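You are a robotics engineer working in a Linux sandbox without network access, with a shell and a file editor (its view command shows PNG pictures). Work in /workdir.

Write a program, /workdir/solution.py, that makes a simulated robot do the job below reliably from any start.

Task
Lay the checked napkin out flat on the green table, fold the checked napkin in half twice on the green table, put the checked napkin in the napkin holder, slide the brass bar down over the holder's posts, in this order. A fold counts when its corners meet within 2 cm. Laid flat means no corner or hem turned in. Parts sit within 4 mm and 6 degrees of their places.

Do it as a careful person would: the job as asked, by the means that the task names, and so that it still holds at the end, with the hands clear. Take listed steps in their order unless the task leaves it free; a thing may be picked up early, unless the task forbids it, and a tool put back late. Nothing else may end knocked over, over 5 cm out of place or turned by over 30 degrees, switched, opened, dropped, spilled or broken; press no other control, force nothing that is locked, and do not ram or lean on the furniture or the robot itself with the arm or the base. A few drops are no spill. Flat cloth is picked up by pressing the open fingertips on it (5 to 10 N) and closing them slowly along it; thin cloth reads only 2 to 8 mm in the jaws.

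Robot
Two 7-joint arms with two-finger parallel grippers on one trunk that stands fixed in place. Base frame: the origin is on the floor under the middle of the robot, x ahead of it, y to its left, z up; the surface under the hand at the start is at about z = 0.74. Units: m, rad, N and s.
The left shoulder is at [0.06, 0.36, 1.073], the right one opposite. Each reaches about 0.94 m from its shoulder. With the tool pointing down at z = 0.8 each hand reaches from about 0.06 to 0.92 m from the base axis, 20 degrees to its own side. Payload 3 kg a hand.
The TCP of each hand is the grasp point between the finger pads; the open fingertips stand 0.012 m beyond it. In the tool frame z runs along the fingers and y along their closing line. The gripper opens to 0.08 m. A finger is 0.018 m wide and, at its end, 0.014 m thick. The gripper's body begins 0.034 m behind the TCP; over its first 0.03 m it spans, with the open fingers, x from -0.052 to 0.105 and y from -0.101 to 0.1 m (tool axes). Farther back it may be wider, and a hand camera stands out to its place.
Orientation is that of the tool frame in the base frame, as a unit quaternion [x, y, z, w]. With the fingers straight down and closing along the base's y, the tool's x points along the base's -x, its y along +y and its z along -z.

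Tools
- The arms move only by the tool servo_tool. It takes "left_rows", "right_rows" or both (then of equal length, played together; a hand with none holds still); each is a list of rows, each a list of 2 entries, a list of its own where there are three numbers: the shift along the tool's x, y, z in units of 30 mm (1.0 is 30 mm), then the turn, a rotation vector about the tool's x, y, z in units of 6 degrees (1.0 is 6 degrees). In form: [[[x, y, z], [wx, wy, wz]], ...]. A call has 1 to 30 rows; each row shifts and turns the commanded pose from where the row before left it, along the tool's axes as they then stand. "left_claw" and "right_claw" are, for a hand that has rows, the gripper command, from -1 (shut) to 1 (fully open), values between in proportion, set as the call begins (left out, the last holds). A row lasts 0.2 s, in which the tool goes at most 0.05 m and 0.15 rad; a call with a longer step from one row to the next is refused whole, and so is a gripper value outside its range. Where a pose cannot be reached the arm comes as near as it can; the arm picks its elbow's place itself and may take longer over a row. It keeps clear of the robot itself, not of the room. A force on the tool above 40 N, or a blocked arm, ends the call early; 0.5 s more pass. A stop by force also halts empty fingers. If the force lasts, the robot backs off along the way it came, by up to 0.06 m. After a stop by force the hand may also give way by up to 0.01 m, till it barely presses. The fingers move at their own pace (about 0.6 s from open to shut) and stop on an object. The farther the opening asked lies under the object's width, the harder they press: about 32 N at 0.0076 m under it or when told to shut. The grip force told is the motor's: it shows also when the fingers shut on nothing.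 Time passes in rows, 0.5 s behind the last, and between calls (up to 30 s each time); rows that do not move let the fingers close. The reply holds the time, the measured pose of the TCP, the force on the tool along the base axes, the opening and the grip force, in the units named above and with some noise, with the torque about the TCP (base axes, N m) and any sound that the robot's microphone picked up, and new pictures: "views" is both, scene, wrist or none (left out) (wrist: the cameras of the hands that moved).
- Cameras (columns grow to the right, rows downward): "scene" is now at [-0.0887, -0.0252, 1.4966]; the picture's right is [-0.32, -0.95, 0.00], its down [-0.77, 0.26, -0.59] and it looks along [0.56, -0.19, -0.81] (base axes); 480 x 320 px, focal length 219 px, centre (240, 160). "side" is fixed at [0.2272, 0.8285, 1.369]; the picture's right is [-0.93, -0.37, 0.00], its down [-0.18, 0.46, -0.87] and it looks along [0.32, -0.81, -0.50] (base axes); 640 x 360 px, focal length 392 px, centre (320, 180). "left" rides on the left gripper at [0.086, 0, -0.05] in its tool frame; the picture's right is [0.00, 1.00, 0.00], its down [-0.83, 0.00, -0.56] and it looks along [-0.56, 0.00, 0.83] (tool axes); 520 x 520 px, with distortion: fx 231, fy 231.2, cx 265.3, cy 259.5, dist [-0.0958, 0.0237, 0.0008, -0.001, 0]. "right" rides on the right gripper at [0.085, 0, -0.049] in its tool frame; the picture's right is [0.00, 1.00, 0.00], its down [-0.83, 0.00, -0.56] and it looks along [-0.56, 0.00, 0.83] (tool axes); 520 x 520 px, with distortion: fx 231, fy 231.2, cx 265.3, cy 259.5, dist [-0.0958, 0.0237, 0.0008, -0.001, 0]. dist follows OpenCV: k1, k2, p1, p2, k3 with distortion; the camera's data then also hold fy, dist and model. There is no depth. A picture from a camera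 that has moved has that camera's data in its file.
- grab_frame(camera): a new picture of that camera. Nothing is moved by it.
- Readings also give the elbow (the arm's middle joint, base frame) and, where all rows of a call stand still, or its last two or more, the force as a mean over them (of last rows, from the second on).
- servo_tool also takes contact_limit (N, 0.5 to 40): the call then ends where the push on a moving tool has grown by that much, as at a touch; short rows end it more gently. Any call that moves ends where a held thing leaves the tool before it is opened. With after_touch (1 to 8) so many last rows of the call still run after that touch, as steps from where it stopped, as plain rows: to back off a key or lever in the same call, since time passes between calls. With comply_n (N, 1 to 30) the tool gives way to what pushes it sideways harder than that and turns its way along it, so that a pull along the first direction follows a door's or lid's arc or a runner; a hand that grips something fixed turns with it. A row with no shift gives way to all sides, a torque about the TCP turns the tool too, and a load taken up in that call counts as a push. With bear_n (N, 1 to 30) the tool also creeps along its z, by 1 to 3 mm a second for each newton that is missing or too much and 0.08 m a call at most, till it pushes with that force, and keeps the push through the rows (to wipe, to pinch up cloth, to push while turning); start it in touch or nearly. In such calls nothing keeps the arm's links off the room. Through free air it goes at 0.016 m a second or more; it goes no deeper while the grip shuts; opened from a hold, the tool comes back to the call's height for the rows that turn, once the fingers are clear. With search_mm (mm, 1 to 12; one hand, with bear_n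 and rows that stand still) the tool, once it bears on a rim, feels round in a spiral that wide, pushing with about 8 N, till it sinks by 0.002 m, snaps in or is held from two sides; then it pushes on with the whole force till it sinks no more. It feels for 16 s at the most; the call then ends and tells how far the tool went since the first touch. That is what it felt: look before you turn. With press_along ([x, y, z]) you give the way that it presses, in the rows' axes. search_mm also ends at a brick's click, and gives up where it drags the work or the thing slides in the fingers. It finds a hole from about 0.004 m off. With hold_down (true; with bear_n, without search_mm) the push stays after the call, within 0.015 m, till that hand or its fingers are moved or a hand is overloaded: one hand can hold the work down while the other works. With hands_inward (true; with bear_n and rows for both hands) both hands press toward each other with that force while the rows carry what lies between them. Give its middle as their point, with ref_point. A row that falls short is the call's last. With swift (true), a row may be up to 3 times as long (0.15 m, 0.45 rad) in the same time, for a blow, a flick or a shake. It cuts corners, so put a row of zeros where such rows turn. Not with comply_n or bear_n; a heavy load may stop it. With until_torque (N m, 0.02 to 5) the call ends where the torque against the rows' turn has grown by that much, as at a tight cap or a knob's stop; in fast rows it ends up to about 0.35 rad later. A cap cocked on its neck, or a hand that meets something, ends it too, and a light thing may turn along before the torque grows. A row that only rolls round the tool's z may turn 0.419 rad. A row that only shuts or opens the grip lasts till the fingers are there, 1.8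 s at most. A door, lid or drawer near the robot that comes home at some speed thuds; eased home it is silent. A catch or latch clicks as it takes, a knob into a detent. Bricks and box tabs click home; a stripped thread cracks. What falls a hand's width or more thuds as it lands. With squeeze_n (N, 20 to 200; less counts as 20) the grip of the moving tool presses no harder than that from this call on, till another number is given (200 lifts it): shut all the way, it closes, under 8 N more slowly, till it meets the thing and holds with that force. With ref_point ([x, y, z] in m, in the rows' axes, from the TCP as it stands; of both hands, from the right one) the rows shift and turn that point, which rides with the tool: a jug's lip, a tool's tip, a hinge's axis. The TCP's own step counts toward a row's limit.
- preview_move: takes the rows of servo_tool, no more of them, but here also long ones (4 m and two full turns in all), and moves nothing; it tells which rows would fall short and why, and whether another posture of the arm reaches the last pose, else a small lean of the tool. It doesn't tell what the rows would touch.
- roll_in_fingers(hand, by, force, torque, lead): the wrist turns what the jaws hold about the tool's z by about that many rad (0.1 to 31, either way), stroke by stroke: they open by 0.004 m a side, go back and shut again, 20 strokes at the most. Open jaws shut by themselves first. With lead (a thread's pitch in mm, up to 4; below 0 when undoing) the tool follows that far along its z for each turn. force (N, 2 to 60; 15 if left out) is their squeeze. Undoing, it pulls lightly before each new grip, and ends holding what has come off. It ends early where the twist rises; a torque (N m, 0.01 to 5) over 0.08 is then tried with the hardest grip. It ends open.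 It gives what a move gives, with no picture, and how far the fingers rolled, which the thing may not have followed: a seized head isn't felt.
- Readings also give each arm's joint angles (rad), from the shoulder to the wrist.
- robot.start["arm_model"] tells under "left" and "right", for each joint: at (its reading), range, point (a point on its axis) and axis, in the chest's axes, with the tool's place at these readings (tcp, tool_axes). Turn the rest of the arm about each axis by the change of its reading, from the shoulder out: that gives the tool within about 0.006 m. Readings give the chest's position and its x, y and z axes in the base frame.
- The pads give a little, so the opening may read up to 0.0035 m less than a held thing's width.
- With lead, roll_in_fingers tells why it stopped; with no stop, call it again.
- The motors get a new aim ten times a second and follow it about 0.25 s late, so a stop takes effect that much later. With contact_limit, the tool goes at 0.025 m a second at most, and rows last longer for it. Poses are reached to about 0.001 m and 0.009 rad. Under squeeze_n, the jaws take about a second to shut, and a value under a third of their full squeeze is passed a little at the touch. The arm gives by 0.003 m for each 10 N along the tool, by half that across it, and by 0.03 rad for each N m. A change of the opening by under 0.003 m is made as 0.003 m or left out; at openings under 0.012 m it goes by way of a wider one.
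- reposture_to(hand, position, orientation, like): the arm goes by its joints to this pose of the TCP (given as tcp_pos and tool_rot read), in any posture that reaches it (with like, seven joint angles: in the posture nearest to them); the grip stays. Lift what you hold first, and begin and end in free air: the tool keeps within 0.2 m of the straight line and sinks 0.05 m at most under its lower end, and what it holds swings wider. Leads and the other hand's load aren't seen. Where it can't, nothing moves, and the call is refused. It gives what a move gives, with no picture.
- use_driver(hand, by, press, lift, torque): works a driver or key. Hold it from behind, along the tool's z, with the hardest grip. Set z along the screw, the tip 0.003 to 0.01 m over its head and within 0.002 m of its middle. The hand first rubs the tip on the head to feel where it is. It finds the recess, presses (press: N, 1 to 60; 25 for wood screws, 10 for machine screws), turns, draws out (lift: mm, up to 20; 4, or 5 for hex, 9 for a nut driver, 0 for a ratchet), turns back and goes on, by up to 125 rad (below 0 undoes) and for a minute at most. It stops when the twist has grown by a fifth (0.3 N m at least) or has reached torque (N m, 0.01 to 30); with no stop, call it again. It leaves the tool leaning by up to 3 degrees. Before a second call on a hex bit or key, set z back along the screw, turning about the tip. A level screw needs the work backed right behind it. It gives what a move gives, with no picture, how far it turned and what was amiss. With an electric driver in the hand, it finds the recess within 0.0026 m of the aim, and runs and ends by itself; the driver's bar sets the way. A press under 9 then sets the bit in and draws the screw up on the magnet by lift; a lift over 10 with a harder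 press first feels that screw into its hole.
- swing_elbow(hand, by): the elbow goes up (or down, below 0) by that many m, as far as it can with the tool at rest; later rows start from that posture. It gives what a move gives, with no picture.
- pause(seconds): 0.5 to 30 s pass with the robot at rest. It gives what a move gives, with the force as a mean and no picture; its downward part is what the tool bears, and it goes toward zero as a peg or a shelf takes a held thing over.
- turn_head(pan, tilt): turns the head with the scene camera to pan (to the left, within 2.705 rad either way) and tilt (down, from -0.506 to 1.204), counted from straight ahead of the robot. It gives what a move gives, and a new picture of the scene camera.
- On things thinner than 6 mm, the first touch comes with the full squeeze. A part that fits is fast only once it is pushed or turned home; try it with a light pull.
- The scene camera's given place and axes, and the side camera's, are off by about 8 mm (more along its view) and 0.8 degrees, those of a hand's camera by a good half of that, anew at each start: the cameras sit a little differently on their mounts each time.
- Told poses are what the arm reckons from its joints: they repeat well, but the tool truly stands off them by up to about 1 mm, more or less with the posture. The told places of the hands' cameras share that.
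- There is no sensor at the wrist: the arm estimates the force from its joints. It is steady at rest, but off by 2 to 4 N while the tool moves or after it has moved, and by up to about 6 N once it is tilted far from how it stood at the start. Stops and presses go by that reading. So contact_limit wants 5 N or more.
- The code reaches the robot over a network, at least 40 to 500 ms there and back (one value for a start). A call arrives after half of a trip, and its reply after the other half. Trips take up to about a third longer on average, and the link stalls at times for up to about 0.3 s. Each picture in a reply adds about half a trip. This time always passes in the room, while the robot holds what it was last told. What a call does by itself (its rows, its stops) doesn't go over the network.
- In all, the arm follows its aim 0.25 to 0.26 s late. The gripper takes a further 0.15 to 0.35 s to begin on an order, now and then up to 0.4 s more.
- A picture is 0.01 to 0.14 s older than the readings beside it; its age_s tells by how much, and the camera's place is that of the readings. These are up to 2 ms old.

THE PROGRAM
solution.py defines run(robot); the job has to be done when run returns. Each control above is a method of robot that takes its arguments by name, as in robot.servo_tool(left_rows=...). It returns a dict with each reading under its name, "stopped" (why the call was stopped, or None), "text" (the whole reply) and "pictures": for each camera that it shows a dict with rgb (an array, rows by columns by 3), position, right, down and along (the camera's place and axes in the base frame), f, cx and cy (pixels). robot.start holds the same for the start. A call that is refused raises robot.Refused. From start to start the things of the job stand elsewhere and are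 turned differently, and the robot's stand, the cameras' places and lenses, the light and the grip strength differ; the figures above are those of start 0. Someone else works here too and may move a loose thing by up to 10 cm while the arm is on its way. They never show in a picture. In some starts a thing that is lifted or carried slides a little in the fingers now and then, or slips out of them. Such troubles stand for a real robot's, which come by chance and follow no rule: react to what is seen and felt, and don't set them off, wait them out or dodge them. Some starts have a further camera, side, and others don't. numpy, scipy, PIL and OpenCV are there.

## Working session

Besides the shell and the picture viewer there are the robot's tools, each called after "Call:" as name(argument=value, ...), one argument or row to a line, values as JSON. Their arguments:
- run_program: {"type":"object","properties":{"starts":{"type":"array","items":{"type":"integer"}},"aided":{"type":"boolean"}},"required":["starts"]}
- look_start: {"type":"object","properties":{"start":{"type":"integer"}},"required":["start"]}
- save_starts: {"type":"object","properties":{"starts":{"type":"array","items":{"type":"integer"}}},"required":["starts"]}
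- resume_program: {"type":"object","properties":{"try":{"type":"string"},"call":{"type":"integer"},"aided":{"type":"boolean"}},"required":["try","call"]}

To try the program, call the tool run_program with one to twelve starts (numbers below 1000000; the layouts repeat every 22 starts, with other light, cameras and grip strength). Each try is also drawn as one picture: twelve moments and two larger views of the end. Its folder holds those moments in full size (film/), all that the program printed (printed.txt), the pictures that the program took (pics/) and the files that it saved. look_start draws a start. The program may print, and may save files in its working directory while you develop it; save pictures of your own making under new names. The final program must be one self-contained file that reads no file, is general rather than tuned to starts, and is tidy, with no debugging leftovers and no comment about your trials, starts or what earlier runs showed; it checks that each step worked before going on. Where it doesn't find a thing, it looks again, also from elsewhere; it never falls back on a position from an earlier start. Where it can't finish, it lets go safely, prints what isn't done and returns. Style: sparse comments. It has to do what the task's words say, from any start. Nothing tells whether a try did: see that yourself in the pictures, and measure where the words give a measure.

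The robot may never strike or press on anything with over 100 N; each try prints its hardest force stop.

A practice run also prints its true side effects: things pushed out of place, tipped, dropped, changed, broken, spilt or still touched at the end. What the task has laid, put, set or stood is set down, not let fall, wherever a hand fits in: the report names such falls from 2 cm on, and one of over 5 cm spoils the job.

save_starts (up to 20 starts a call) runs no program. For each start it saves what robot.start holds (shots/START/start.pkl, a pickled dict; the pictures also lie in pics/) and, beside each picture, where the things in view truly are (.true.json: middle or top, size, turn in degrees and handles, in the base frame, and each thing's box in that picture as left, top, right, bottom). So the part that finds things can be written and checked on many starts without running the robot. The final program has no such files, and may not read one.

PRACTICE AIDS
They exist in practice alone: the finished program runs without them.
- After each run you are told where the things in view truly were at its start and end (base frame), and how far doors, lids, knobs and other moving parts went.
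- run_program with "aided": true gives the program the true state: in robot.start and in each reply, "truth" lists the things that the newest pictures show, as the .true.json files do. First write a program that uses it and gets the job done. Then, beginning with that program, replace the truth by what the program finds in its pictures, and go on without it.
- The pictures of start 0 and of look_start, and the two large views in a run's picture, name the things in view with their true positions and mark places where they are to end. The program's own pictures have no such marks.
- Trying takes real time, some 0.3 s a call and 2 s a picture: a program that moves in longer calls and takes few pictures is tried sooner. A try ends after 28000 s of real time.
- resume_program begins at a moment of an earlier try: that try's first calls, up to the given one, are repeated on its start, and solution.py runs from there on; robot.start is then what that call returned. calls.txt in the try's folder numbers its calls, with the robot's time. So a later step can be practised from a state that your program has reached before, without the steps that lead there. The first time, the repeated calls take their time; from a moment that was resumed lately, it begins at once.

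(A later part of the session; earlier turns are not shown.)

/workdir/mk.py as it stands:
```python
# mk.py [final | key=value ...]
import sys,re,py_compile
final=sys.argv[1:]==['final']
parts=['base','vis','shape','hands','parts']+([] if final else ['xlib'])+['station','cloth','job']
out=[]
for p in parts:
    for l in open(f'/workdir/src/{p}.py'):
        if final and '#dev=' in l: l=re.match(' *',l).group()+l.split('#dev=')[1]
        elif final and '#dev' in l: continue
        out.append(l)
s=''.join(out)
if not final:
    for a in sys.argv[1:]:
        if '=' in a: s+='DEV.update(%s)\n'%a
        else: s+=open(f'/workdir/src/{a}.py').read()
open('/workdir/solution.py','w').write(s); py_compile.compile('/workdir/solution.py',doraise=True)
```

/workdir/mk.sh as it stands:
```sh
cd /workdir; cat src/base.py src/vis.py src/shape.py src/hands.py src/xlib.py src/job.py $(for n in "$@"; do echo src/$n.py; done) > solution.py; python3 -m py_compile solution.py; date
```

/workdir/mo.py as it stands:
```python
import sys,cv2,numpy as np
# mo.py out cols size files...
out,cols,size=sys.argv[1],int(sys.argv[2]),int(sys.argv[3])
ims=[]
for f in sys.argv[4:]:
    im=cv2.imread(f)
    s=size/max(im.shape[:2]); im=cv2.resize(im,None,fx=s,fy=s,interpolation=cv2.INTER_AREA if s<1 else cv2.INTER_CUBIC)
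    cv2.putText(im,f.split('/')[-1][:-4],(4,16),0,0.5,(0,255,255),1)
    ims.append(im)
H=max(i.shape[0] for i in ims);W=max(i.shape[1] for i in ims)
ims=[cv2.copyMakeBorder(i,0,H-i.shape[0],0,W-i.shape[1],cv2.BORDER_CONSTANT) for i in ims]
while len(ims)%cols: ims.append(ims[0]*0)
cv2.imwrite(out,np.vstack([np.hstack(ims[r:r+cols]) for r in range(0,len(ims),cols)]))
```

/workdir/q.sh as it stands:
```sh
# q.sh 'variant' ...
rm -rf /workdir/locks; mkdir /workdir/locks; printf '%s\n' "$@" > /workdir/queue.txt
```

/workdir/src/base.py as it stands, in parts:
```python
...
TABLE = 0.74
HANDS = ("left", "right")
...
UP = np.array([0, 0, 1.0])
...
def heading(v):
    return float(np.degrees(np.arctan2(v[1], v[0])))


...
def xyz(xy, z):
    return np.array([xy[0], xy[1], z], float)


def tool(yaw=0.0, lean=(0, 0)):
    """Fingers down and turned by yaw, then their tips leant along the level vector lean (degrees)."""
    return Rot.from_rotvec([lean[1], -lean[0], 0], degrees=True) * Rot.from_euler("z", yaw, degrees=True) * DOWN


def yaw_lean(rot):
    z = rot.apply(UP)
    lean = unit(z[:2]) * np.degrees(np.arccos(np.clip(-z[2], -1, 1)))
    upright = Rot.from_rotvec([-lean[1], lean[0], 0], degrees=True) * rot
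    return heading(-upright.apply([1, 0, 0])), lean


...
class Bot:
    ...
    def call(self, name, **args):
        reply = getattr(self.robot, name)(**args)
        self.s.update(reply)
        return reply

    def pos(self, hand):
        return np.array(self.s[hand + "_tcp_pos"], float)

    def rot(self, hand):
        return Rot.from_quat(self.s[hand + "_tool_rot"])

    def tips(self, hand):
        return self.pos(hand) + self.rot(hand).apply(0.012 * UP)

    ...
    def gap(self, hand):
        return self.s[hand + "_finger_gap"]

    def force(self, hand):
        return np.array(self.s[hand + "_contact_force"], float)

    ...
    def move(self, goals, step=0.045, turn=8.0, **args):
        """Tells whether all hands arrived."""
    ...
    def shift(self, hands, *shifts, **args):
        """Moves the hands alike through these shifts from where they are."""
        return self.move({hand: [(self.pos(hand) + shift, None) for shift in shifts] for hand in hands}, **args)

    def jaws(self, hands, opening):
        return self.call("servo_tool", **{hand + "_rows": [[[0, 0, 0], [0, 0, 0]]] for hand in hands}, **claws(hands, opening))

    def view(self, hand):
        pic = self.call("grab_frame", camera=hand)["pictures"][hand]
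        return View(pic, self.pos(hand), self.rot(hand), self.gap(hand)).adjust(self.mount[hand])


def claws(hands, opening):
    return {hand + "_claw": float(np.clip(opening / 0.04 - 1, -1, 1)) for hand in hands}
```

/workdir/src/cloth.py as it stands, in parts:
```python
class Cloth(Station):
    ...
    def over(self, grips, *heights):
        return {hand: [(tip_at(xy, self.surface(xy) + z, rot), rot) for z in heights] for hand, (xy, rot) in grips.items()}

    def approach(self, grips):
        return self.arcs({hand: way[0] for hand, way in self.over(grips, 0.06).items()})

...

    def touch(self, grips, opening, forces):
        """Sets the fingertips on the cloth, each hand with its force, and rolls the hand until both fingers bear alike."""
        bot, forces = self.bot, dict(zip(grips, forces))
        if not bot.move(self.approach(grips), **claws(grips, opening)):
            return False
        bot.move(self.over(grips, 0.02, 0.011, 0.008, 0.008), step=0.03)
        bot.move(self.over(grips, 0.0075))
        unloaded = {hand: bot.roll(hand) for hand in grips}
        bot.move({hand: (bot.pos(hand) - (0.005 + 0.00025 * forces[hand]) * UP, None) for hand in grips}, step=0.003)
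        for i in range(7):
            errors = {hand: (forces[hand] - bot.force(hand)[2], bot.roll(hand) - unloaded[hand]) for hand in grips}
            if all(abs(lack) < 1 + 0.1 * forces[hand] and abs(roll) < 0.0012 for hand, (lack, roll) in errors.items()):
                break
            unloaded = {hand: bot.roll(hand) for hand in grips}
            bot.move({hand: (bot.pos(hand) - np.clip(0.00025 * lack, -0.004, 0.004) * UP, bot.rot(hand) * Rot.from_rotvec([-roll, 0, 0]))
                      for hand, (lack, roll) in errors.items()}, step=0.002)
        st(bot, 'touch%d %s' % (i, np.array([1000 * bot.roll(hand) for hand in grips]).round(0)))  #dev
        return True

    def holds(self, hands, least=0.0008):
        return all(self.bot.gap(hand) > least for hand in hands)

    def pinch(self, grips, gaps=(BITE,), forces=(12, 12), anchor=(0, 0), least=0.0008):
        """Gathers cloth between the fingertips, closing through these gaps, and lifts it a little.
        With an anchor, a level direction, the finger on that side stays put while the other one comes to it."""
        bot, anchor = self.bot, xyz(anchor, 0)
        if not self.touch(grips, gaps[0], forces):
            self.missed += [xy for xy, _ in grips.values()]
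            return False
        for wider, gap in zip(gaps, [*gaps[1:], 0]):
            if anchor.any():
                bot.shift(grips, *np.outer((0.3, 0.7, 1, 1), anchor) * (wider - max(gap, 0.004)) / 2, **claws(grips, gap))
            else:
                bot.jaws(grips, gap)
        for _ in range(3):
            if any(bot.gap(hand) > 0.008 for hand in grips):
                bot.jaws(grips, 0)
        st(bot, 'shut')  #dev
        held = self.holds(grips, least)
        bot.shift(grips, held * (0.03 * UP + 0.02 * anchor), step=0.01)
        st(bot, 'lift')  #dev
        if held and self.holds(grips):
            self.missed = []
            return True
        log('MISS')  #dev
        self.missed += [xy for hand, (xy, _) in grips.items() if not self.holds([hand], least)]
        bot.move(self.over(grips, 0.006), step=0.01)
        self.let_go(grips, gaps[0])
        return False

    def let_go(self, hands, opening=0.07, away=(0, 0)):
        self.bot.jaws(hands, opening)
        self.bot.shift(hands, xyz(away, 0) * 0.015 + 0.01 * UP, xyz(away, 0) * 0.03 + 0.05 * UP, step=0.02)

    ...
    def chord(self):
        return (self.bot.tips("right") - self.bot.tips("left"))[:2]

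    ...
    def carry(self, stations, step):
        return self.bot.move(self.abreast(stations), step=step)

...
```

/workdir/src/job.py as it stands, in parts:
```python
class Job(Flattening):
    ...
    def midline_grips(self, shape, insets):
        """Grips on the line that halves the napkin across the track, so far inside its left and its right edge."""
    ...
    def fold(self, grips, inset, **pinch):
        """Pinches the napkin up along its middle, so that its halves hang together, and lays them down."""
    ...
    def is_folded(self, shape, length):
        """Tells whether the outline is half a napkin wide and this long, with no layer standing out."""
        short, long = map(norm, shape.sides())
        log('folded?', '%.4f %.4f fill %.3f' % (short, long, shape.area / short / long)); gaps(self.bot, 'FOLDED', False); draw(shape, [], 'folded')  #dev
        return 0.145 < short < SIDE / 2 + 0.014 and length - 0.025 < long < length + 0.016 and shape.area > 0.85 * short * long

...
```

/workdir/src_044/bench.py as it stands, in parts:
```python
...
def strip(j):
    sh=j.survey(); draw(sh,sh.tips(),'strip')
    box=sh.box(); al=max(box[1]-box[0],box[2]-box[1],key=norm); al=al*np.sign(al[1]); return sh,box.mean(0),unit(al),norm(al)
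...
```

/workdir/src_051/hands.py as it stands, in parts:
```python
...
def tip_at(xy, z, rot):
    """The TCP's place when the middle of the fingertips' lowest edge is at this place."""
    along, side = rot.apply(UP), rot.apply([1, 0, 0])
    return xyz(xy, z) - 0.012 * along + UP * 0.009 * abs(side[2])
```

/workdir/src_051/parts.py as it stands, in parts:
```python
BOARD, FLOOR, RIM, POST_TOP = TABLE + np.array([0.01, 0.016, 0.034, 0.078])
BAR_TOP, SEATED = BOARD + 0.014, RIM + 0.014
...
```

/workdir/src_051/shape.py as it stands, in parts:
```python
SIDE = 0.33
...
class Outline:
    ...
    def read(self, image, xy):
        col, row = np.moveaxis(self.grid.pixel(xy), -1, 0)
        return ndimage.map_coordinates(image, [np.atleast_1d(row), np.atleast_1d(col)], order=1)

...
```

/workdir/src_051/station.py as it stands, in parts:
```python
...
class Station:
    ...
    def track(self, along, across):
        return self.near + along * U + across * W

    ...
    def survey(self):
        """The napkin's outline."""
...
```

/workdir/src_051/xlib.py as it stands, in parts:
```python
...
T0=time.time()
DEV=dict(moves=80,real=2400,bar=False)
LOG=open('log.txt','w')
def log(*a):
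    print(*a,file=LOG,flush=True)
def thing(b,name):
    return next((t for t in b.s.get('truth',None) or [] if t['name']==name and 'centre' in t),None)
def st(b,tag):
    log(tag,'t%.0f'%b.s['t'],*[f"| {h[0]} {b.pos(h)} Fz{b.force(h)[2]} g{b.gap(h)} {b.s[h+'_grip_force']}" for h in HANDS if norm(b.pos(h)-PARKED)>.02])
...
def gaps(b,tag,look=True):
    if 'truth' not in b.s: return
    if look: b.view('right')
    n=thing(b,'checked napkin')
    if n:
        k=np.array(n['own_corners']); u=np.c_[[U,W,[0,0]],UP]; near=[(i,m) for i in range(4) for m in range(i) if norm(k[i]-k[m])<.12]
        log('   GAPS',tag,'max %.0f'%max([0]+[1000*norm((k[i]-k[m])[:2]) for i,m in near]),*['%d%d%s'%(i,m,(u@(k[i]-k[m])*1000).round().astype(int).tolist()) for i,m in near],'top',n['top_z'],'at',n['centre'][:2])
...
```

```bash
cd /workdir; sed -n '51,98p' old/e18.py | cut -c1-240; for d in runs/03[4-8]*; do echo $d; grep -h "VARIANT\|SLIP\|slip" $d/log.txt | cut -c1-150 | head -24; done
```

```text
def slip(b,tag):
    b.view('right'); k=np.array(thing(b,'checked napkin')['own_corners']); u=np.c_[[towards(30),towards(-60),[0,0]],UP]
    log('   SLIP',tag,*[(u@(k[i]-k[m])*1000).round() for i,m in((0,1),(3,2),(1,2))],*['| F%.0f g%.4f %.0f'%(b.force(h)[2],b.gap(h),b.s[h+'_grip_force']) for h in HANDS])
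def fold2(j,sh,inl=.022,inr=.012,opening=.07,press=dict(left=18,right=12),order=(HANDS,),taut=0,step=.01):
    b=j.bot; SNAP[1]=False
    c=j.corners(sh); l,r=(c[0]+c[3])/2,(c[1]+c[2])/2; along=unit(r-l)
    ends=[sh.inside(l-.03*along,along,0)+inl*along,sh.inside(r+.03*along,-along,0)-inr*along]
    g=pair(j,ends,17); log('=== FOLD2',j.reachable(g),ends,norm(ends[1]-ends[0]))
    j.touch(g,opening,3)
    for hs in order:
        p={h:press[h] for h in hs}; bear(j,p); slip(b,'bear')
        for o in list(np.arange(opening-step,.009,-step))+[0]:
            b.still(hs,1,**claws(hs,o)); slip(b,'o%.3f'%o)
            if o: bear(j,p)
        b.still(hs,3,**claws(hs,0)); slip(b,'again')
        bear(j,{h:3 for h in hs}); b.still(hs,3,**claws(hs,0)); slip(b,'eased')
    b.move({h:(b.pos(h)+.03*UP,None) for h in HANDS},step=.01); slip(b,'lift')
    if taut: b.move({'right':(b.pos('right')+xyz(taut*along,0),None)}); slip(b,'taut')
    SNAP[1]=True; lay_fold(j,ends[0],.045)
def fold2(j,sh,inl=.022,inr=.012,opening=.08,press=dict(left=14,right=10),until=.04,rise=.004,step=.01,lay=True):
    b=j.bot; SNAP[1]=False
    c=j.corners(sh); l,r=(c[0]+c[3])/2,(c[1]+c[2])/2; along=unit(r-l)
    ends=[sh.inside(l-.03*along,along,0)+inl*along,sh.inside(r+.03*along,-along,0)-inr*along]
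    g=pair(j,ends,17); log('=== FOLD2',j.reachable(g),ends,norm(ends[1]-ends[0]))
    j.touch(g,opening,5); bear(j,press); slip(b,'bear')
    for o in np.arange(opening-step,until-.001,-step):
        b.still(HANDS,1,**claws(HANDS,o)); slip(b,'o%.3f'%o)
    SNAP[1]=True; snap(b,['left'],'gathered')
    b.move({h:(b.pos(h)+(rise+.0003*press[h])*UP,None) for h in HANDS},step=.003); slip(b,'eased'); snap(b,['left'],'eased')
    for o in (.02,.01,0):
        b.still(HANDS,1,**claws(HANDS,o)); slip(b,'o%.3f'%o)
    snap(b,['left'],'shut')
    b.move({h:(b.pos(h)+.03*UP,None) for h in HANDS},step=.01); slip(b,'lift')
    lay_fold(j,ends[0],.045)
def fold2(j,sh,inl=.022,inr=.012,press=dict(left=14,right=10),plan=()):
    b=j.bot; SNAP[1]=False
    c=j.corners(sh); l,r=(c[0]+c[3])/2,(c[1]+c[2])/2; along=unit(r-l)
    ends=[sh.inside(l-.03*along,along,0)+inl*along,sh.inside(r+.03*along,-along,0)-inr*along]
    g=pair(j,ends,17); log('=== FOLD2',j.reachable(g),ends,norm(ends[1]-ends[0]))
    j.touch(g,.08,5); bear(j,press); slip(b,'bear'); SNAP[1]=True
    for o in plan:
        if o=='s': snap(b,['left'],'%.3f'%b.gap('left')); continue
        if o=='b': bear(j,press); continue
        if isinstance(o,tuple): b.move({h:(b.pos(h)+o[0]*UP,None) for h in HANDS},step=.003); slip(b,'rise'); continue
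        b.still(HANDS,1,**claws(HANDS,o))
        if o<.045: slip(b,'o%.3f'%o)
    b.move({h:(b.pos(h)+.03*UP,None) for h in HANDS},step=.01); slip(b,'lift'); snap(b,['left'],'lift')
    lay_fold(j,ends[0],.045)
runs/034_start2
runs/035_start2
   SLIP bear [-9.  2.  0.] [-7. -3. 11.] [-327.   -0.    0.] | F3 g0.0696 0 | F11 g0.0696 0
   SLIP o0.060 [-10.   3.   0.] [-7. -2. 11.] [-327.    2.    0.] | F3 g0.0696 0 | F10 g0.0602 1
   SLIP o0.050 [-10.   3.   0.] [-7. -3. 11.] [-327.    2.    0.] | F3 g0.0696 0 | F11 g0.0504 1
   SLIP o0.040 [-8.  4.  0.] [-7. -3. 11.] [-326.    2.    0.] | F3 g0.0696 0 | F11 g0.0381 2
   SLIP o0.030 [-8.  4.  0.] [-6. -1. 11.] [-325.    3.    0.] | F3 g0.0696 0 | F10 g0.0287 2
   SLIP o0.020 [-7.  5.  1.] [-6.  0. 11.] [-324.    5.    0.] | F3 g0.0696 0 | F11 g0.0192 2
   SLIP o0.010 [-6.  5.  0.] [-6.  0. 11.] [-321.    5.    0.] | F2 g0.0696 0 | F10 g0.0101 0
   SLIP o0.000 [-7.  5.  0.] [-6.  0. 11.] [-318.    5.    0.] | F3 g0.0696 0 | F10 g0.0035 15
   SLIP again [-7.  5.  0.] [-6.  0. 11.] [-318.    5.    0.] | F2 g0.0696 0 | F10 g0.0035 15
   SLIP eased [-7.  5.  0.] [-6.  0. 11.] [-318.    5.    0.] | F2 g0.0696 0 | F4 g0.0032 14
   SLIP bear [-7.  5.  0.] [-6.  0. 11.] [-318.    5.    0.] | F18 g0.0696 0 | F4 g0.0032 14
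   SLIP o0.060 [-5.  2.  0.] [-6.  1. 11.] [-315.    6.    0.] | F5 g0.0598 0 | F2 g0.0032 14
   SLIP o0.050 [-3.  1.  0.] [-8. -0. 11.] [-312.    8.    0.] | F19 g0.0500 2 | F1 g0.0032 14
   SLIP o0.040 [-3. -1.  0.] [-10.  -1.  11.] [-305.    6.    0.] | F19 g0.0381 2 | F1 g0.0032 14
   SLIP o0.030 [-2. -0.  0.] [-11.  -3.  11.] [-299.    4.    0.] | F18 g0.0287 2 | F1 g0.0032 14
   SLIP o0.020 [-2. -0.  0.] [-13.  -3.  11.] [-293.    1.    0.] | F18 g0.0189 1 | F1 g0.0032 14
   SLIP o0.010 [-3. -1.  0.] [-17.  -5.  11.] [-289.   -2.    0.] | F18 g0.0129 16 | F1 g0.0032 14
   SLIP o0.000 [-3. -1.  0.] [-18.  -6.  11.] [-289.   -2.    0.] | F18 g0.0101 43 | F1 g0.0032 14
   SLIP again [-2. -1.  0.] [-18.  -6.  11.] [-289.   -2.    0.] | F18 g0.0101 43 | F1 g0.0032 13
   SLIP eased [-3. -1.  0.] [-18.  -6.  11.] [-288.   -3.    0.] | F6 g0.0080 34 | F1 g0.0032 13
   SLIP lift [ 0. -2.  0.] [-20.  -6.  12.] [-273.   -4.    0.] | F3 g0.0032 13 | F-0 g0.0032 14
   SLIP hang [  7. -12.  15.] [ 16. -16.  32.] [-29.   3.  35.] | F2 g0.0032 12 | F1 g0.0032 14
   SLIP laid [-21.   3.   1.] [-23. -13.  12.] [-35.   7.  -1.] | F5 g0.0038 16 | F2 g0.0032 14
runs/036_start2
   SLIP bear [-8.  1.  0.] [-7. -3. 11.] [-327.   -0.    0.] | F14 g0.0448 0 | F10 g0.0448 0
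   SLIP o0.038 [-9.  2.  0.] [-8. -2. 11.] [-323.    4.    0.] | F14 g0.0381 2 | F12 g0.0378 0
   SLIP o0.031 [-8.  1.  0.] [-8. -4. 11.] [-317.    4.    0.] | F14 g0.0311 0 | F12 g0.0311 0
   SLIP o0.024 [-6.  0.  0.] [-10.  -3.  11.] [-314.    4.    0.] | F13 g0.0241 0 | F12 g0.0241 0
   SLIP o0.017 [-3. -3.  0.] [-13.  -5.  11.] [-313.    5.    0.] | F14 g0.0171 0 | F12 g0.0171 0
   SLIP o0.010 [ 2. -6.  0.] [-16.  -8.  11.] [-313.    5.    0.] | F14 g0.0101 0 | F12 g0.0101 0
   SLIP o0.000 [ 4. -6.  0.] [-17.  -8.  12.] [-314.    8.    0.] | F14 g0.0024 10 | F12 g0.0038 15
   SLIP again [ 4. -6.  0.] [-17.  -8.  12.] [-314.    8.    0.] | F14 g0.0024 10 | F12 g0.0038 16
   SLIP eased [ 5. -9.  0.] [-16.  -8.  11.] [-314.    7.    0.] | F3 g0.0021 9 | F4 g0.0035 14
   SLIP lift [ 9. -9.  0.] [-17. -10.  12.] [-305.    2.    0.] | F4 g0.0021 10 | F1 g0.0035 15
   SLIP hang [ 18. -68.  35.] [ 22. -60.  41.] [-11.  10.   0.] | F3 g0.0021 9 | F1 g0.0035 14
   SLIP laid [-49. -78.   4.] [-31. -51.   3.] [ 7. 14. -8.] | F4 g0.0021 9 | F2 g0.0038 15
runs/037_start2
   SLIP bear [-8.  2.  0.] [-7. -3. 11.] [-327.   -0.    0.] | F12 g0.0798 0 | F10 g0.0798 0
   SLIP o0.070 [-9.  2.  0.] [-9. -3. 11.] [-321.    3.    0.] | F12 g0.0700 1 | F10 g0.0700 1
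   SLIP o0.060 [-8.  2.  0.] [-8. -2. 11.] [-310.    3.    0.] | F12 g0.0602 1 | F10 g0.0605 2
   SLIP o0.050 [-9.  2.  0.] [-8. -2. 11.] [-298.    4.    0.] | F13 g0.0479 0 | F10 g0.0479 1
   SLIP o0.040 [-9.  2.  0.] [-8. -1. 11.] [-288.    5.    0.] | F12 g0.0381 1 | F9 g0.0399 2
   SLIP eased [-9.  2.  0.] [-8. -1. 11.] [-288.    5.    0.] | F3 g0.0381 0 | F-1 g0.0395 0
   SLIP o0.020 [-7.  2.  0.] [-8. -2. 11.] [-289.    9.    0.] | F2 g0.0203 0 | F-1 g0.0196 0
   SLIP o0.010 [-0. -4.  0.] [-13.  -2.  12.] [-287.   12.    0.] | F3 g0.0095 1 | F-1 g0.0095 1
   SLIP o0.000 [ 6. -9.  0.] [-16.  -2.  12.] [-286.   15.    0.] | F4 g0.0032 18 | F-1 g0.0032 20
   SLIP lift [ 7. -9.  1.] [-19.  -4.  12.] [-269.   18.    0.] | F2 g0.0032 18 | F-1 g0.0032 19
   SLIP hang [  8. -18.  13.] [19. -4. 25.] [-19.  40.  -3.] | F2 g0.0032 18 | F2 g0.0032 20
   SLIP laid [-19. -19.   3.] [-20.  -8.  11.] [ 3. 34.  0.] | F2 g0.0032 19 | F1 g0.0024 43
runs/038_start2
   SLIP bear [-8.  2.  0.] [-7. -3. 11.] [-327.   -0.    0.] | F16 g0.0798 0 | F13 g0.0798 0
   SLIP o0.040 [-10.   3.   0.] [-7. -2. 11.] [-289.    1.    0.] | F16 g0.0392 2 | F11 g0.0388 2
   SLIP o0.030 [-7.  2.  0.] [-9. -2. 11.] [-283.    0.    0.] | F16 g0.0297 2 | F11 g0.0294 2
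   SLIP o0.024 [-4.  0.  0.] [-12.  -2.  11.] [-282.    1.    0.] | F16 g0.0248 0 | F12 g0.0227 2
   SLIP o0.018 [-2. -1.  1.] [-11.  -2.  11.] [-277.    2.    0.] | F16 g0.0168 2 | F11 g0.0171 2
   SLIP o0.013 [-1. -2.  1.] [-12.  -1.  11.] [-275.    2.    0.] | F16 g0.0126 2 | F12 g0.0123 2
   SLIP o0.000 [-2. -1.  0.] [-15.  -3.  11.] [-271.   -1.    0.] | F16 g0.0038 9 | F11 g0.0035 43
   SLIP lift [-2. -1.  0.] [-15.  -3.  11.] [-266.   -7.    0.] | F3 g0.0035 7 | F0 g0.0035 43
   SLIP hang [-1. -3.  1.] [14. -4. 21.] [-21.  -8.  16.] | F2 g0.0035 7 | F1 g0.0035 43
   SLIP laid [-7. -5.  0.] [-16.  -6.  14.] [-21.  -6.   0.] | F4 g0.0035 7 | F2 g0.0035 42
```

```bash
cd /workdir; sed -n '106,108p' old/e18.py | cut -c1-260; for d in runs/039* runs/04[0-3]*; do echo $d; grep -h "VARIANT\|ALL\|all4\|===" $d/log.txt | cut -c1-170 | head -9; done; ls runs | sed -n '50,200p' | grep "^0[34]" | cut -c1-3 | uniq -c | tr '\n' ' '
```

```text
def all4(b,tag,a=30):
    b.view('right'); n=thing(b,'checked napkin'); k=np.array(n['own_corners']); u=np.c_[[towards(a),towards(a-90),[0,0]],UP]
    log('   ALL4',tag,*[(u@(k[i]-k[1])*1000).round() for i in (0,2,3)],'max %.0f'%(1000*max(norm((p-q)[:2]) for p in k for q in k)),'top',n['top_z'],*['| F%.0f g%.4f %.0f'%(b.force(h)[2],b.gap(h),b.s[h+'_grip_force']) for h in HANDS])
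runs/039_start2
=== STOW True [array([ 0.432, -0.324]), array([ 0.494, -0.437])] 0.12835463849851295
   ALL4 bear [-7. -5.  0.] [21.  6.  0.] [ 4.  0. 14.] max 30 top 0.762 | F10 g0.0381 0 | F9 g0.0374 0
   ALL4 0.030 [-7. -6.  0.] [19.  4.  0.] [ 2. -1. 14.] max 27 top 0.763 | F10 g0.0297 0 | F10 g0.0311 0
   ALL4 0.022 [-7. -6.  0.] [18.  6.  0.] [ 1.  1. 14.] max 27 top 0.765 | F10 g0.0220 1 | F8 g0.0203 1
   ALL4 0.014 [-5. -7.  0.] [14.  8.  0.] [-5.  2. 15.] max 24 top 0.766 | F10 g0.0140 8 | F8 g0.0136 0
   ALL4 0.000 [-2. -6.  0.] [11. 10. -1.] [-7.  3. 14.] max 21 top 0.767 | F11 g0.0101 41 | F8 g0.0035 15
   ALL4 over [ 27. -64.  46.] [ 8. 18. 20.] [ 46. -50.  72.] max 84 top 1.028 | F2 g0.0095 38 | F1 g0.0032 14
   ALL4 laid [-55. -79.   2.] [-23.  28.  16.] [-44. -49.  15.] max 112 top 0.795 | F3 g0.0095 38 | F2 g0.0032 14
   ALL4 end [-54. -78.   2.] [-22.  28.  14.] [-42. -48.  11.] max 111 top 0.792 | F2 g0.0794 0 | F2 g0.0801 0
runs/040_start2
=== STOW True [array([ 0.458, -0.311]), array([ 0.52 , -0.423])] 0.12832967738607556
   ALL4 bear [-7. -6.  0.] [21.  5.  0.] [ 6. -0. 14.] max 30 top 0.763 | F14 g0.0595 0 | F11 g0.0602 1
   ALL4 0.030 [-7. -6.  0.] [19.  5.  0.] [-2. -0. 14.] max 28 top 0.767 | F12 g0.0283 2 | F10 g0.0290 3
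   ALL4 0.018 [-7. -6.  0.] [10.  0.  0.] [-13.  -4.  15.] max 23 top 0.771 | F12 g0.0164 3 | F10 g0.0178 1
   ALL4 0.000 [-6. -6.  0.] [ 8. -2.  0.] [-17.  -5.  14.] max 25 top 0.765 | F13 g0.0073 23 | F12 g0.0042 9
   ALL4 over [ 10. -13.   0.] [ 33. -47.  58.] [ 51. -49.  85.] max 71 top 0.957 | F3 g0.0035 7 | F2 g0.0042 8
   ALL4 laid [-13.  -3.  14.] [  5. -45.   0.] [-16. -55.   9.] max 57 top 0.803 | F2 g0.0035 7 | F1 g0.0042 8
   ALL4 down [-13.  -0.  15.] [ 16. -36.   0.] [  2. -47.  13.] max 49 top 0.791 | F5 g0.0038 9 | F5 g0.0042 8
   ALL4 open [-8. -0. 13.] [ 23. -40.   0.] [ 10. -47.   5.] max 51 top 0.795 | F2 g0.0679 0 | F3 g0.0683 0
runs/041_start2
=== VARIANT hang(j,*plough(j,sh,.055),end=-.055)
=== STOW True [array([ 0.44 , -0.319]), array([ 0.504, -0.432])] 0.12990549729549294
   ALL4 bear [-7. -5.  0.] [21.  6.  0.] [ 4.  0. 14.] max 30 top 0.762 | F12 g0.0584 0 | F9 g0.0588 0
   ALL4 shut [-7. -6.  0.] [19.  5.  0.] [-0. -1. 14.] max 28 top 0.775 | F10 g0.0035 43 | F11 g0.0038 43
   ALL4 over [ 2. -2. -8.] [ 11.  10. -15.] [25.  6.  6.] max 26 top 1.017 | F3 g0.0035 43 | F2 g0.0038 43
   ALL4 laid [-4. -4. -1.] [19. 10. -1.] [ 2.  3. 13.] max 27 top 0.804 | F3 g0.0035 43 | F2 g0.0038 43
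   ALL4 end [-4. -4.  0.] [19. 10.  0.] [ 3.  4. 14.] max 27 top 0.782 | F3 g0.0801 0 | F1 g0.0801 0
runs/042_start2
=== VARIANT hang(j,*plough(j,sh,.072),end=-.045)
=== STOW True [array([ 0.448, -0.315]), array([ 0.512, -0.428])] 0.129905497295493
   ALL4 bear [-7. -5.  0.] [21.  6.  0.] [ 4.  0. 14.] max 30 top 0.762 | F10 g0.0756 0 | F9 g0.0759 0
   ALL4 shut [-8. -7.  0.] [20.  6.  0.] [ 1.  1. 14.] max 30 top 0.78 | F8 g0.0049 43 | F10 g0.0063 22
   ALL4 over [-3. -8. -4.] [ 10.   2. -16.] [25.  1.  5.] max 29 top 1.023 | F2 g0.0049 43 | F1 g0.0038 43
   ALL4 laid [-6. -7.  1.] [33. 18.  0.] [21. 12. 12.] max 46 top 0.809 | F3 g0.0049 44 | F3 g0.0038 43
   ALL4 end [-7. -8.  1.] [33. 18.  0.] [21. 11. 11.] max 48 top 0.797 | F3 g0.0798 0 | F1 g0.0801 0
runs/043_start2
=== VARIANT ramp(j,*plough(j,to_far(j,sh),.034))
   ALL4 far [-7. -6.  0.] [21.  4.  0.] [ 5. -1. 14.] max 30 top 0.762 | F3 g0.0794 0 | F1 g0.0801 0
=== STOW True [array([0.627, 0.044]), array([ 0.636, -0.085])] 0.12983619723013373
   ALL4 bear [-7. -7.  0.] [21.  6.  0.] [ 5. -1. 14.] max 30 top 0.762 | F11 g0.0381 0 | F8 g0.0374 0
   ALL4 shut [-7. -6.  0.] [19.  6.  0.] [ 1.  0. 14.] max 28 top 0.765 | F10 g0.0042 5 | F10 g0.0038 13
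   ALL4 ramp [-4. -6.  2.] [ 8. 25. -4.] [-6. 22. 22.] max 33 top 0.817 | F4 g0.0042 6 | F1 g0.0032 11
   ALL4 laid [-6. -7.  1.] [11. 26.  3.] [-5. 24. 15.] max 37 top 0.791 | F3 g0.0042 5 | F2 g0.0032 11
   ALL4 end [-6. -7.  1.] [11. 26.  3.] [-5. 24. 15.] max 37 top 0.787 | F3 g0.0798 0 | F3 g0.0801 0
      1 030       1 031       1 032       1 033       1 034       1 035       1 036       1 037       1 038       1 039       1 040       1 041       1 042       1 043      12 044      12 045       1 046       1 047      12 048       6 049 
```

```bash
cd /workdir; ls runs/038*/ | head -30; ls runs/038*/pics | grep left | grep png | tr '\n' ' '; ls runs/037*/pics | grep left | grep png | tr '\n' ' '; ls runs/056*/pics | grep png | tr '\n' ' '
```

```text
calls.txt
d00_pre.png
d01_b.png
film
film.png
log.txt
pics
printed.txt
s000_0l_0.030.png
s001_0l_0.017.png
s002_0l_0.013.png
s003_0l_0.004.png
s004_0l_lift.png
s005_0l_hang.png
s006_0r_hang.png
s007_0l_down.png
s008_0r_down.png
solution.py
362_left.png 367_left.png 370_left.png 373_left.png 376_left.png 380_left.png 385_left.png 361_left.png 364_left.png 371_left.png 377_left.png 382_left.png 257_right.png 260_right.png 262_right.png 264_right.png 267_right.png 269_right.png 272_right.png 274_right.png 276_right.png 278_right.png 280_right.png 282_right.png 294_right.png 298_right.png 304_right.png 314_right.png 332_right.png 337_right.png 342_right.png 344_right.png 346_right.png 362_right.png 
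```

```bash
cd /workdir; python3 - <<'E'
import cv2,numpy as np
fs=['038_start2/pics/%d_left.png'%i for i in (362,367,370,373,376,380)]+['056_start2/pics/332_right.png','056_start2/pics/337_right.png']
ims=[cv2.resize(cv2.imread('runs/'+f)[230:480,140:390],None,fx=1.6,fy=1.6,interpolation=cv2.INTER_CUBIC) for f in fs]
cv2.imwrite('v/a.png',np.vstack([np.hstack(ims[:4]),np.hstack(ims[4:])]))
E
```

```text
(no output)
```

View /workdir/v/a.png

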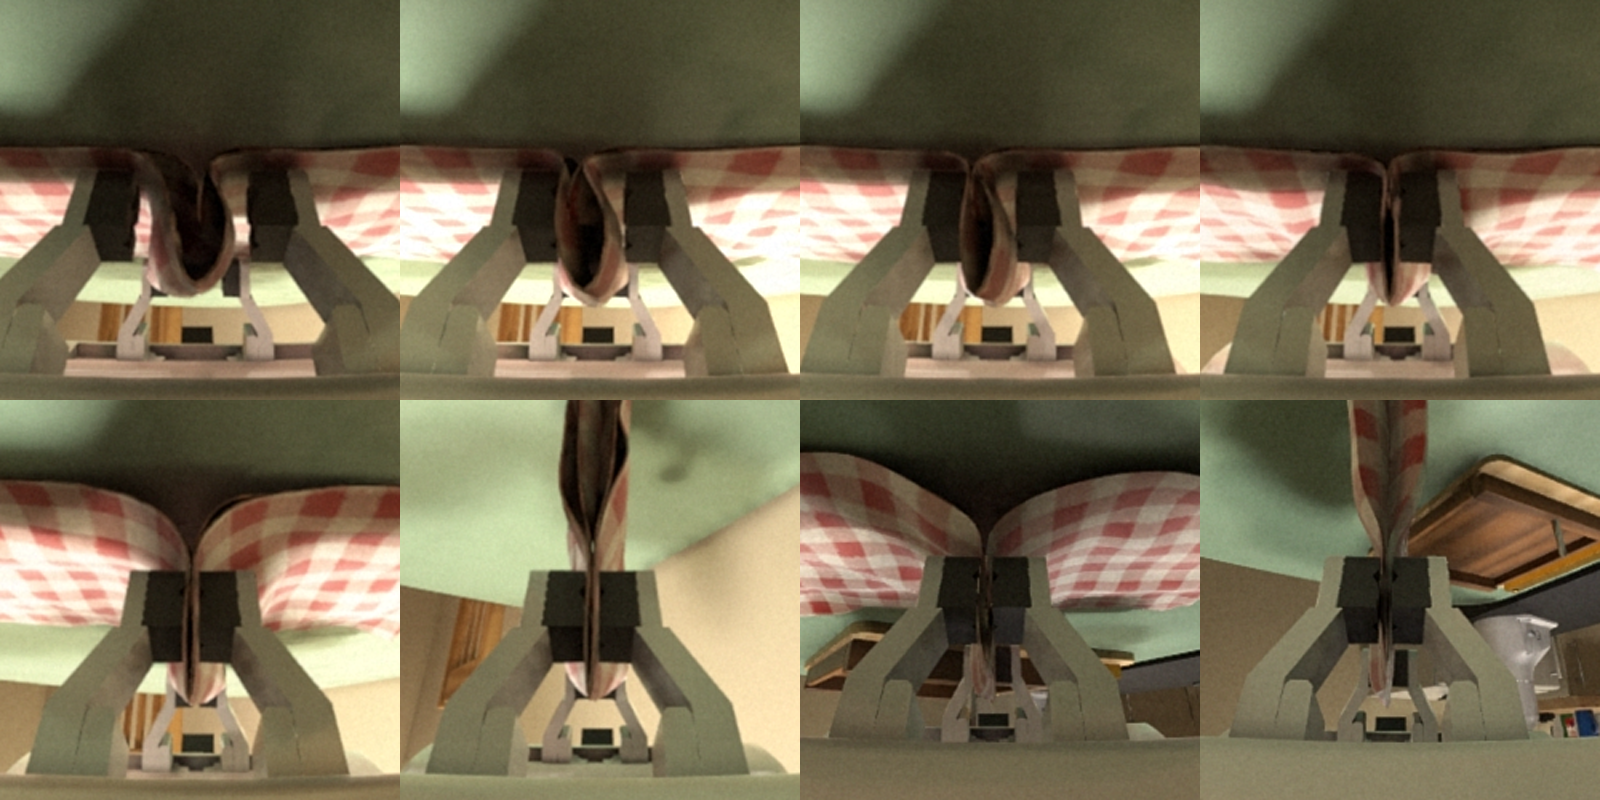

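```bash
cd /workdir; python3 - <<'E'
s=open('src/cloth.py').read()
a=s.index('    def touch('); b=s.index('    def holds(')
new='''    def touch(self, grips, opening, forces):
        arrived = self.bot.move(self.approach(grips), **claws(grips, opening))
        if arrived:
            self.bot.move(self.over(grips, 0.02, 0.011), step=0.03)
            self.press(grips, forces)
        return arrived

    def press(self, grips, forces):
        """Sets the fingertips on the cloth, each hand with its force, and rolls the hand until both fingers bear alike."""
        bot, forces = self.bot, dict(zip(grips, forces))
        bot.move(self.over(grips, 0.0075))
        unloaded = {hand: bot.roll(hand) for hand in grips}
        bot.move({hand: (bot.pos(hand) - (0.005 + 0.00025 * forces[hand]) * UP, None) for hand in grips}, step=0.003)
        for i in range(7):
            errors = {hand: (forces[hand] - bot.force(hand)[2], bot.roll(hand) - unloaded[hand]) for hand in grips}
            if all(abs(lack) < 1 + 0.1 * forces[hand] and abs(roll) < 0.0012 for hand, (lack, roll) in errors.items()):
                break
            unloaded = {hand: bot.roll(hand) for hand in grips}
            bot.move({hand: (bot.pos(hand) - np.clip(0.00025 * lack, -0.004, 0.004) * UP, bot.rot(hand) * Rot.from_rotvec([-roll, 0, 0]))
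                      for hand, (lack, roll) in errors.items()}, step=0.002)
        st(bot, 'touch%d %s' % (i, np.array([1000 * bot.roll(hand) for hand in grips]).round(0)))  #dev

'''
s=s[:a]+new+s[b:]
s=s.replace('''            if anchor.any():
                bot.shift(''','''            if gap > wider:
                bot.move(self.over(grips, 0.01))
                bot.jaws(grips, gap)
                self.press(grips, forces)
            elif anchor.any():
                bot.shift(''')
s=s.replace('''                bot.jaws(grips, gap)
        for _ in range(3):''','''                bot.jaws(grips, gap)
            DEV['each'](bot, gap)  #dev
        for _ in range(3):''')
open('src/cloth.py','w').write(s)
s=open('src/xlib.py').read()
s=s.replace("bar=False)","bar=False,each=lambda b,g:0)")
open('src/xlib.py','w').write(s)
E
cat > src/x2.py <<'E'
import os
def variant():
    q=open('/workdir/queue.txt').read().strip().split('\n')
    for i,l in enumerate(q):
        try: os.close(os.open('/workdir/locks/%d'%i,os.O_CREAT|os.O_EXCL))
        except FileExistsError: continue
        log('=== VARIANT',l); return l
    return q[-1]
NS=[0]
def snap(b,tag,h='left'):
    v=b.view(h); cv2.imwrite('s%02d_%s.png'%(NS[0],tag),v.rgb.astype(np.uint8)[230:480,140:390,::-1]); NS[0]+=1
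def slip(b,g):
    snap(b,'%.3f'%g); n=thing(b,'checked napkin')
    if not n: return
    k=np.array(n['own_corners']); u=np.c_[[U,W,[0,0]],UP]
    log('   SLIP %.3f'%g,*[(u@(k[i]-k[m])*1000).round() for i,m in((0,1),(3,2),(1,2))],'e%.0f'%(2000*(k.mean(0)[:2]-b.tips('left')[:2])@U),*['| F%.0f g%.4f %.0f'%(b.force(h)[2],b.gap(h),b.s[h+'_grip_force']) for h in HANDS])
def fold2(j,insets=(.02,.014),stow=False,**pinch):
    sh=j.survey(); grips=j.midline_grips(sh,insets); DEV['each']=slip
    if j.fold(grips,.02,least=.0027,**pinch):
        j.is_folded(j.survey(),SIDE/2)
def run(robot):
    j=Job(robot); j.holder=(np.array([.441,-.019,RIM]),90); j.bar=(np.array([.277,-.019,BAR_TOP]),90); j.front=.2; j.near=np.array([.293,-.351])
    j.bot.mount['right']=np.array([.004,.001,-.003,-.002,.004,-.009]); j.napkin=np.array([.533,-.322])
    exec(variant(),globals(),dict(j=j,b=j.bot))
E
sh q.sh 'fold2(j,gaps=(.08,.055,.035,.08,.055,.035,.02),forces=(16,12))'; python3 mk.py x2 guard
```

```text
(no output)
```

Call:
resume_program(
  try="056_start2",
  call=268,
  aided=true,
)

```text
start 2: the program ran to its end; ended at 645 s after 40 calls; force stops 0; side effects: none; picture: runs/057_start2/film.png
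truly, at the start (base frame, m): checked napkin middle [0.547, -0.731, 0.76], its own corners [[0.65, -0.701, 0.741], [0.567, -0.777, 0.741], [0.573, -0.781, 0.778], [0.492, -0.62, 0.741]], 26% lying open; green table top [0.596, -0.3, 0.74], turned -90.0 degrees; napkin holder top [0.442, -0.02, 0.756], turned -90.0 degrees; brass bar middle [0.277, -0.02, 0.757], turned -90.0 degrees; napkin holder middle [0.442, -0.02, 0.784], turned -90.0 degrees; slim maple board middle [0.405, -0.02, 0.745], turned -90.0 degrees
truly, at the end (base frame, m): checked napkin middle [0.506, -0.333, 0.744], its own corners [[0.531, -0.232, 0.745], [0.557, -0.238, 0.741], [0.568, -0.237, 0.741], [0.549, -0.235, 0.756]], 27% lying open; green table top [0.596, -0.3, 0.74], turned -90.0 degrees; napkin holder top [0.442, -0.02, 0.756], turned -90.0 degrees; brass bar middle [0.277, -0.02, 0.757], turned -90.0 degrees; napkin holder middle [0.442, -0.02, 0.784], turned -90.0 degrees
```

```bash
cd /workdir; cat runs/057*/log.txt | grep -v "part " | cut -c1-200; python3 mo.py v/a.png 5 300 runs/057*/s0*.png runs/057*/d0*.png
```

```text
=== VARIANT fold2(j,gaps=(.08,.055,.035,.08,.055,.035,.02),forces=(16,12))
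     K call 2 real 148 [[0.352, -0.337, 0.741], [0.359, -0.332, 0.741], [0.642, -0.176, 0.741], [0.635, -0.176, 0.752]] 0.5 top 0.755
   halfway -2.9 count 28.80 len 0.336
   halfway -0.7 count 28.22 len 0.339
touch3 [ 2. -2.] t595 | l [ 0.497 -0.265  0.757] Fz15.7 g0.0798 0.0 | r [ 0.57  -0.386  0.756] Fz11.8 g0.0798 0.6
   SLIP 0.055 [-10.   3.   0.] [-7. -3. 11.] [-300.   -4.    0.] e6 | F15 g0.0542 2 | F11 g0.0536 1
   SLIP 0.035 [-8.  2.  0.] [-6. -1. 11.] [-283.   -3.    0.] e6 | F14 g0.0339 1 | F10 g0.0322 1
touch2 [ 0. -0.] t608 | l [ 0.497 -0.265  0.757] Fz13.6 g0.0798 0.0 | r [ 0.571 -0.386  0.755] Fz11.6 g0.0794 0.2
   SLIP 0.080 [-7.  0.  0.] [-6. -2. 11.] [-320.   -5.    0.] e8 | F14 g0.0798 0 | F12 g0.0794 0
   SLIP 0.055 [-6.  2.  0.] [-9. -3. 11.] [-302.   -5.    0.] e8 | F15 g0.0536 0 | F10 g0.0539 0
   SLIP 0.035 [-6.  2.  0.] [-8. -2. 11.] [-282.   -6.    0.] e8 | F14 g0.0343 1 | F9 g0.0343 1
   SLIP 0.020 [ 2. -3.  0.] [-12.  -5.  11.] [-278.   -7.    0.] e10 | F14 g0.0196 3 | F10 g0.0182 1
   SLIP 0.000 [ 19. -12.  -1.] [-16.  -8.  12.] [-275.   -9.    1.] e14 | F15 g0.0032 15 | F10 g0.0028 13
shut t622 | l [ 0.498 -0.266  0.757] Fz14.8 g0.0032 15.1 | r [ 0.572 -0.387  0.756] Fz9.6 g0.0028 13.4
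lift t624 | l [ 0.497 -0.265  0.78 ] Fz2.6 g0.0032 14.9 | r [ 0.571 -0.386  0.781] Fz0.3 g0.0024 12.8
   GAPS lifted max 23 10[-19, 13, 1] 32[-16, -8, 12] top 0.806 at [0.535, -0.325]
   GAPS hang max 40 10[-2, 15, -9] 20[24, 20, -18] 21[26, 5, -9] 30[38, 10, 1] 31[40, -5, 10] 32[14, -9, 19] top 0.969 at [0.702, -0.222]
laid t636 | l [ 0.435 -0.292  0.767] Fz3.8 g0.0032 15.3 | r [ 0.503 -0.416  0.768] Fz0.0 g0.0028 13.5
     K call 38 real 368 [[0.531, -0.232, 0.745], [0.557, -0.238, 0.741], [0.568, -0.237, 0.741], [0.549, -0.235, 0.756]] 0.27 top 0.761
folded? 0.1749 0.1855 fill 0.946
   GAPS FOLDED max 37 10[20, 18, -4] 20[30, 23, -4] 21[10, 5, 0] 30[14, 12, 11] 31[-5, -7, 15] 32[-15, -11, 15] top 0.761 at [0.506, -0.333]
```

View /workdir/v/a.png

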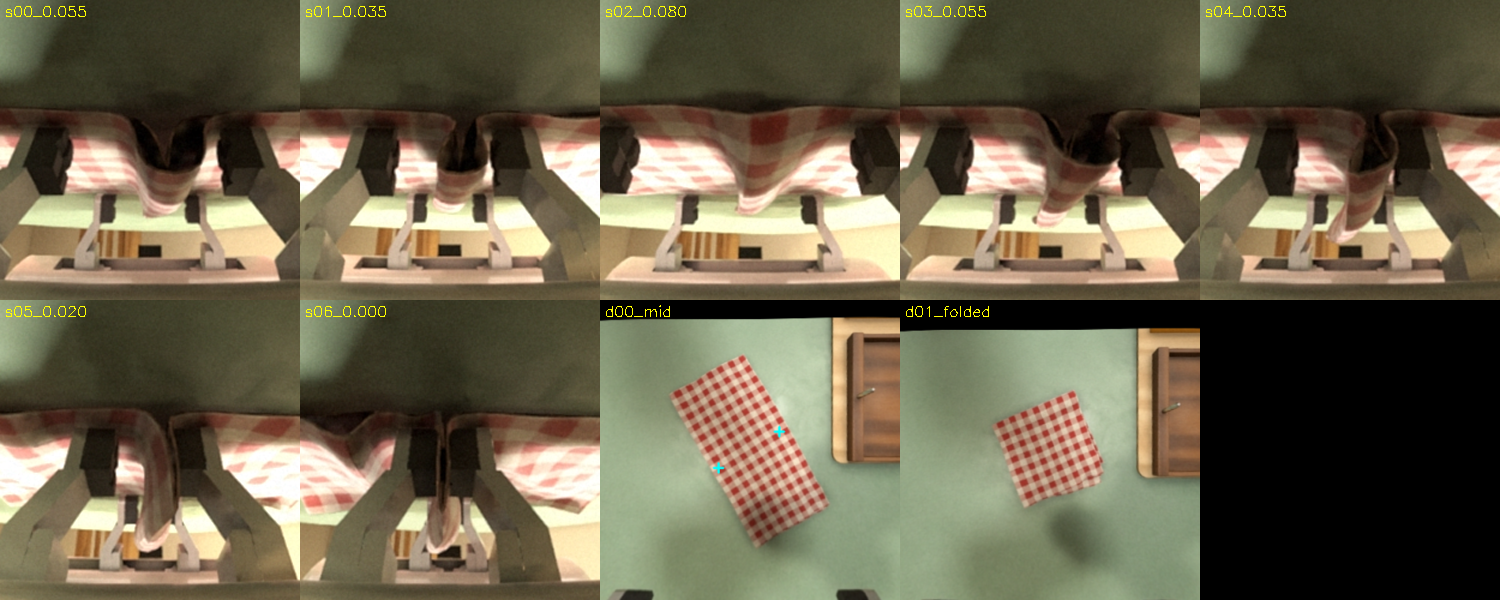

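```bash
cd /workdir; python3 - <<'E'
s=open('src/x2.py').read()
s=s.replace("def run(robot):",'''def only(j,insets=(.02,.014),**pinch):
    sh=j.survey(); grips=j.midline_grips(sh,insets); DEV['each']=slip
    if j.pinch(grips,least=.001,**pinch):
        j.carry([(grips['left'][0],.19,heading(j.chord()))],.03); j.bot.call('pause',seconds=1); gaps(j.bot,'hang'); snap(j.bot,'hang')
def side(j,tag,p):
    b=j.bot; v=b.view('left'); cv2.imwrite('s%02d_%s.png'%(NS[0],tag),v.rgb.astype(np.uint8)[:,:,::-1]); NS[0]+=1
    n=thing(b,'checked napkin')
    if n: log('   REL',tag,*[(np.c_[[U,W,[0,0]],UP]@(np.array(k)-b.tips('right'))*1000).round() for k in n['own_corners']])
def solo(j,inset=.016,lean=40,both=False,**pinch):
    b=j.bot; sh=j.survey(); grips=j.midline_grips(sh,(.02,inset)); xy,rot=grips['right']; yaw=yaw_lean(rot)[0]
    if not both: grips={'right':(xy,tool(yaw))}
    if not j.pinch(grips,least=.0027,**pinch): return
    at=lambda s,z,l:(lambda r:(tip_at(j.track(s,.13),TABLE+z,r),r))(tool(yaw,-l*W))
    if both:
        j.carry([(grips['left'][0],.27,heading(j.chord()))],.03); gaps(b,'hang'); b.jaws(['left'],.06); b.shift(['left'],xyz(-.08*W,.04))
    else: b.move({'right':[(b.pos('right')+.1*UP,tool(yaw,-.5*lean*W)),(b.pos('right')+.25*UP,tool(yaw,-lean*W))]},step=.02,turn=4)
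    b.move({'right':at(.42,.27,lean),'left':(xyz(j.track(.2,-.08),TABLE+.2),tool(20,15*U))},step=.03); b.call('pause',seconds=1); side(j,'hang',0)
    b.move({'right':[at(.42,.235,lean),at(.385,.195,lean),at(.3,.13,lean)],'left':[(xyz(j.track(.15,-.12),TABLE+.25),None)]*3},step=.02); side(j,'mid',0)
    b.move({'right':[at(.21,.07,lean),at(.15,.04,.8*lean),at(.11,.02,.7*lean)]},step=.02); side(j,'down',0)
    j.let_go(['right'],.04); j.napkin=j.track(.22,.13); j.is_folded(j.survey(),SIDE/2)
def run(robot):''')
open('src/x2.py','w').write(s)
E
sh q.sh 'only(j,gaps=(.058,.04,.03,.02,.012),forces=(16,12))' 'only(j,gaps=(.08,.055,.035,.028,.02,.012),forces=(30,12))' 'solo(j,gaps=(.08,.055,.035,.02),forces=(12,))' 'solo(j,both=True,gaps=(.08,.055,.035,.02),forces=(16,12))'; python3 mk.py x2 guard
```

```text
(no output)
```

Call:
resume_program(
  try="056_start2",
  call=268,
  aided=true,
)

```text
start 2: the program ran to its end; ended at 617 s after 26 calls; force stops 0; side effects: check napkin is still touched; picture: runs/058_start2/film.png
truly, at the start (base frame, m): checked napkin middle [0.547, -0.731, 0.76], its own corners [[0.65, -0.701, 0.741], [0.567, -0.777, 0.741], [0.573, -0.781, 0.778], [0.492, -0.62, 0.741]], 26% lying open; green table top [0.596, -0.3, 0.74], turned -90.0 degrees; napkin holder top [0.442, -0.02, 0.756], turned -90.0 degrees; brass bar middle [0.277, -0.02, 0.757], turned -90.0 degrees; napkin holder middle [0.442, -0.02, 0.784], turned -90.0 degrees; slim maple board middle [0.405, -0.02, 0.745], turned -90.0 degrees
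truly, at the end (base frame, m): checked napkin middle [0.531, -0.321, 0.86], its own corners [[0.484, -0.26, 0.794], [0.481, -0.28, 0.779], [0.492, -0.252, 0.778], [0.503, -0.244, 0.79]], 8% lying open; green table top [0.596, -0.3, 0.74], turned -90.0 degrees; napkin holder top [0.442, -0.02, 0.756], turned -90.0 degrees; brass bar middle [0.277, -0.02, 0.757], turned -90.0 degrees; napkin holder middle [0.442, -0.02, 0.784], turned -90.0 degrees; slim maple board middle [0.405, -0.02, 0.745], turned -90.0 degrees
```

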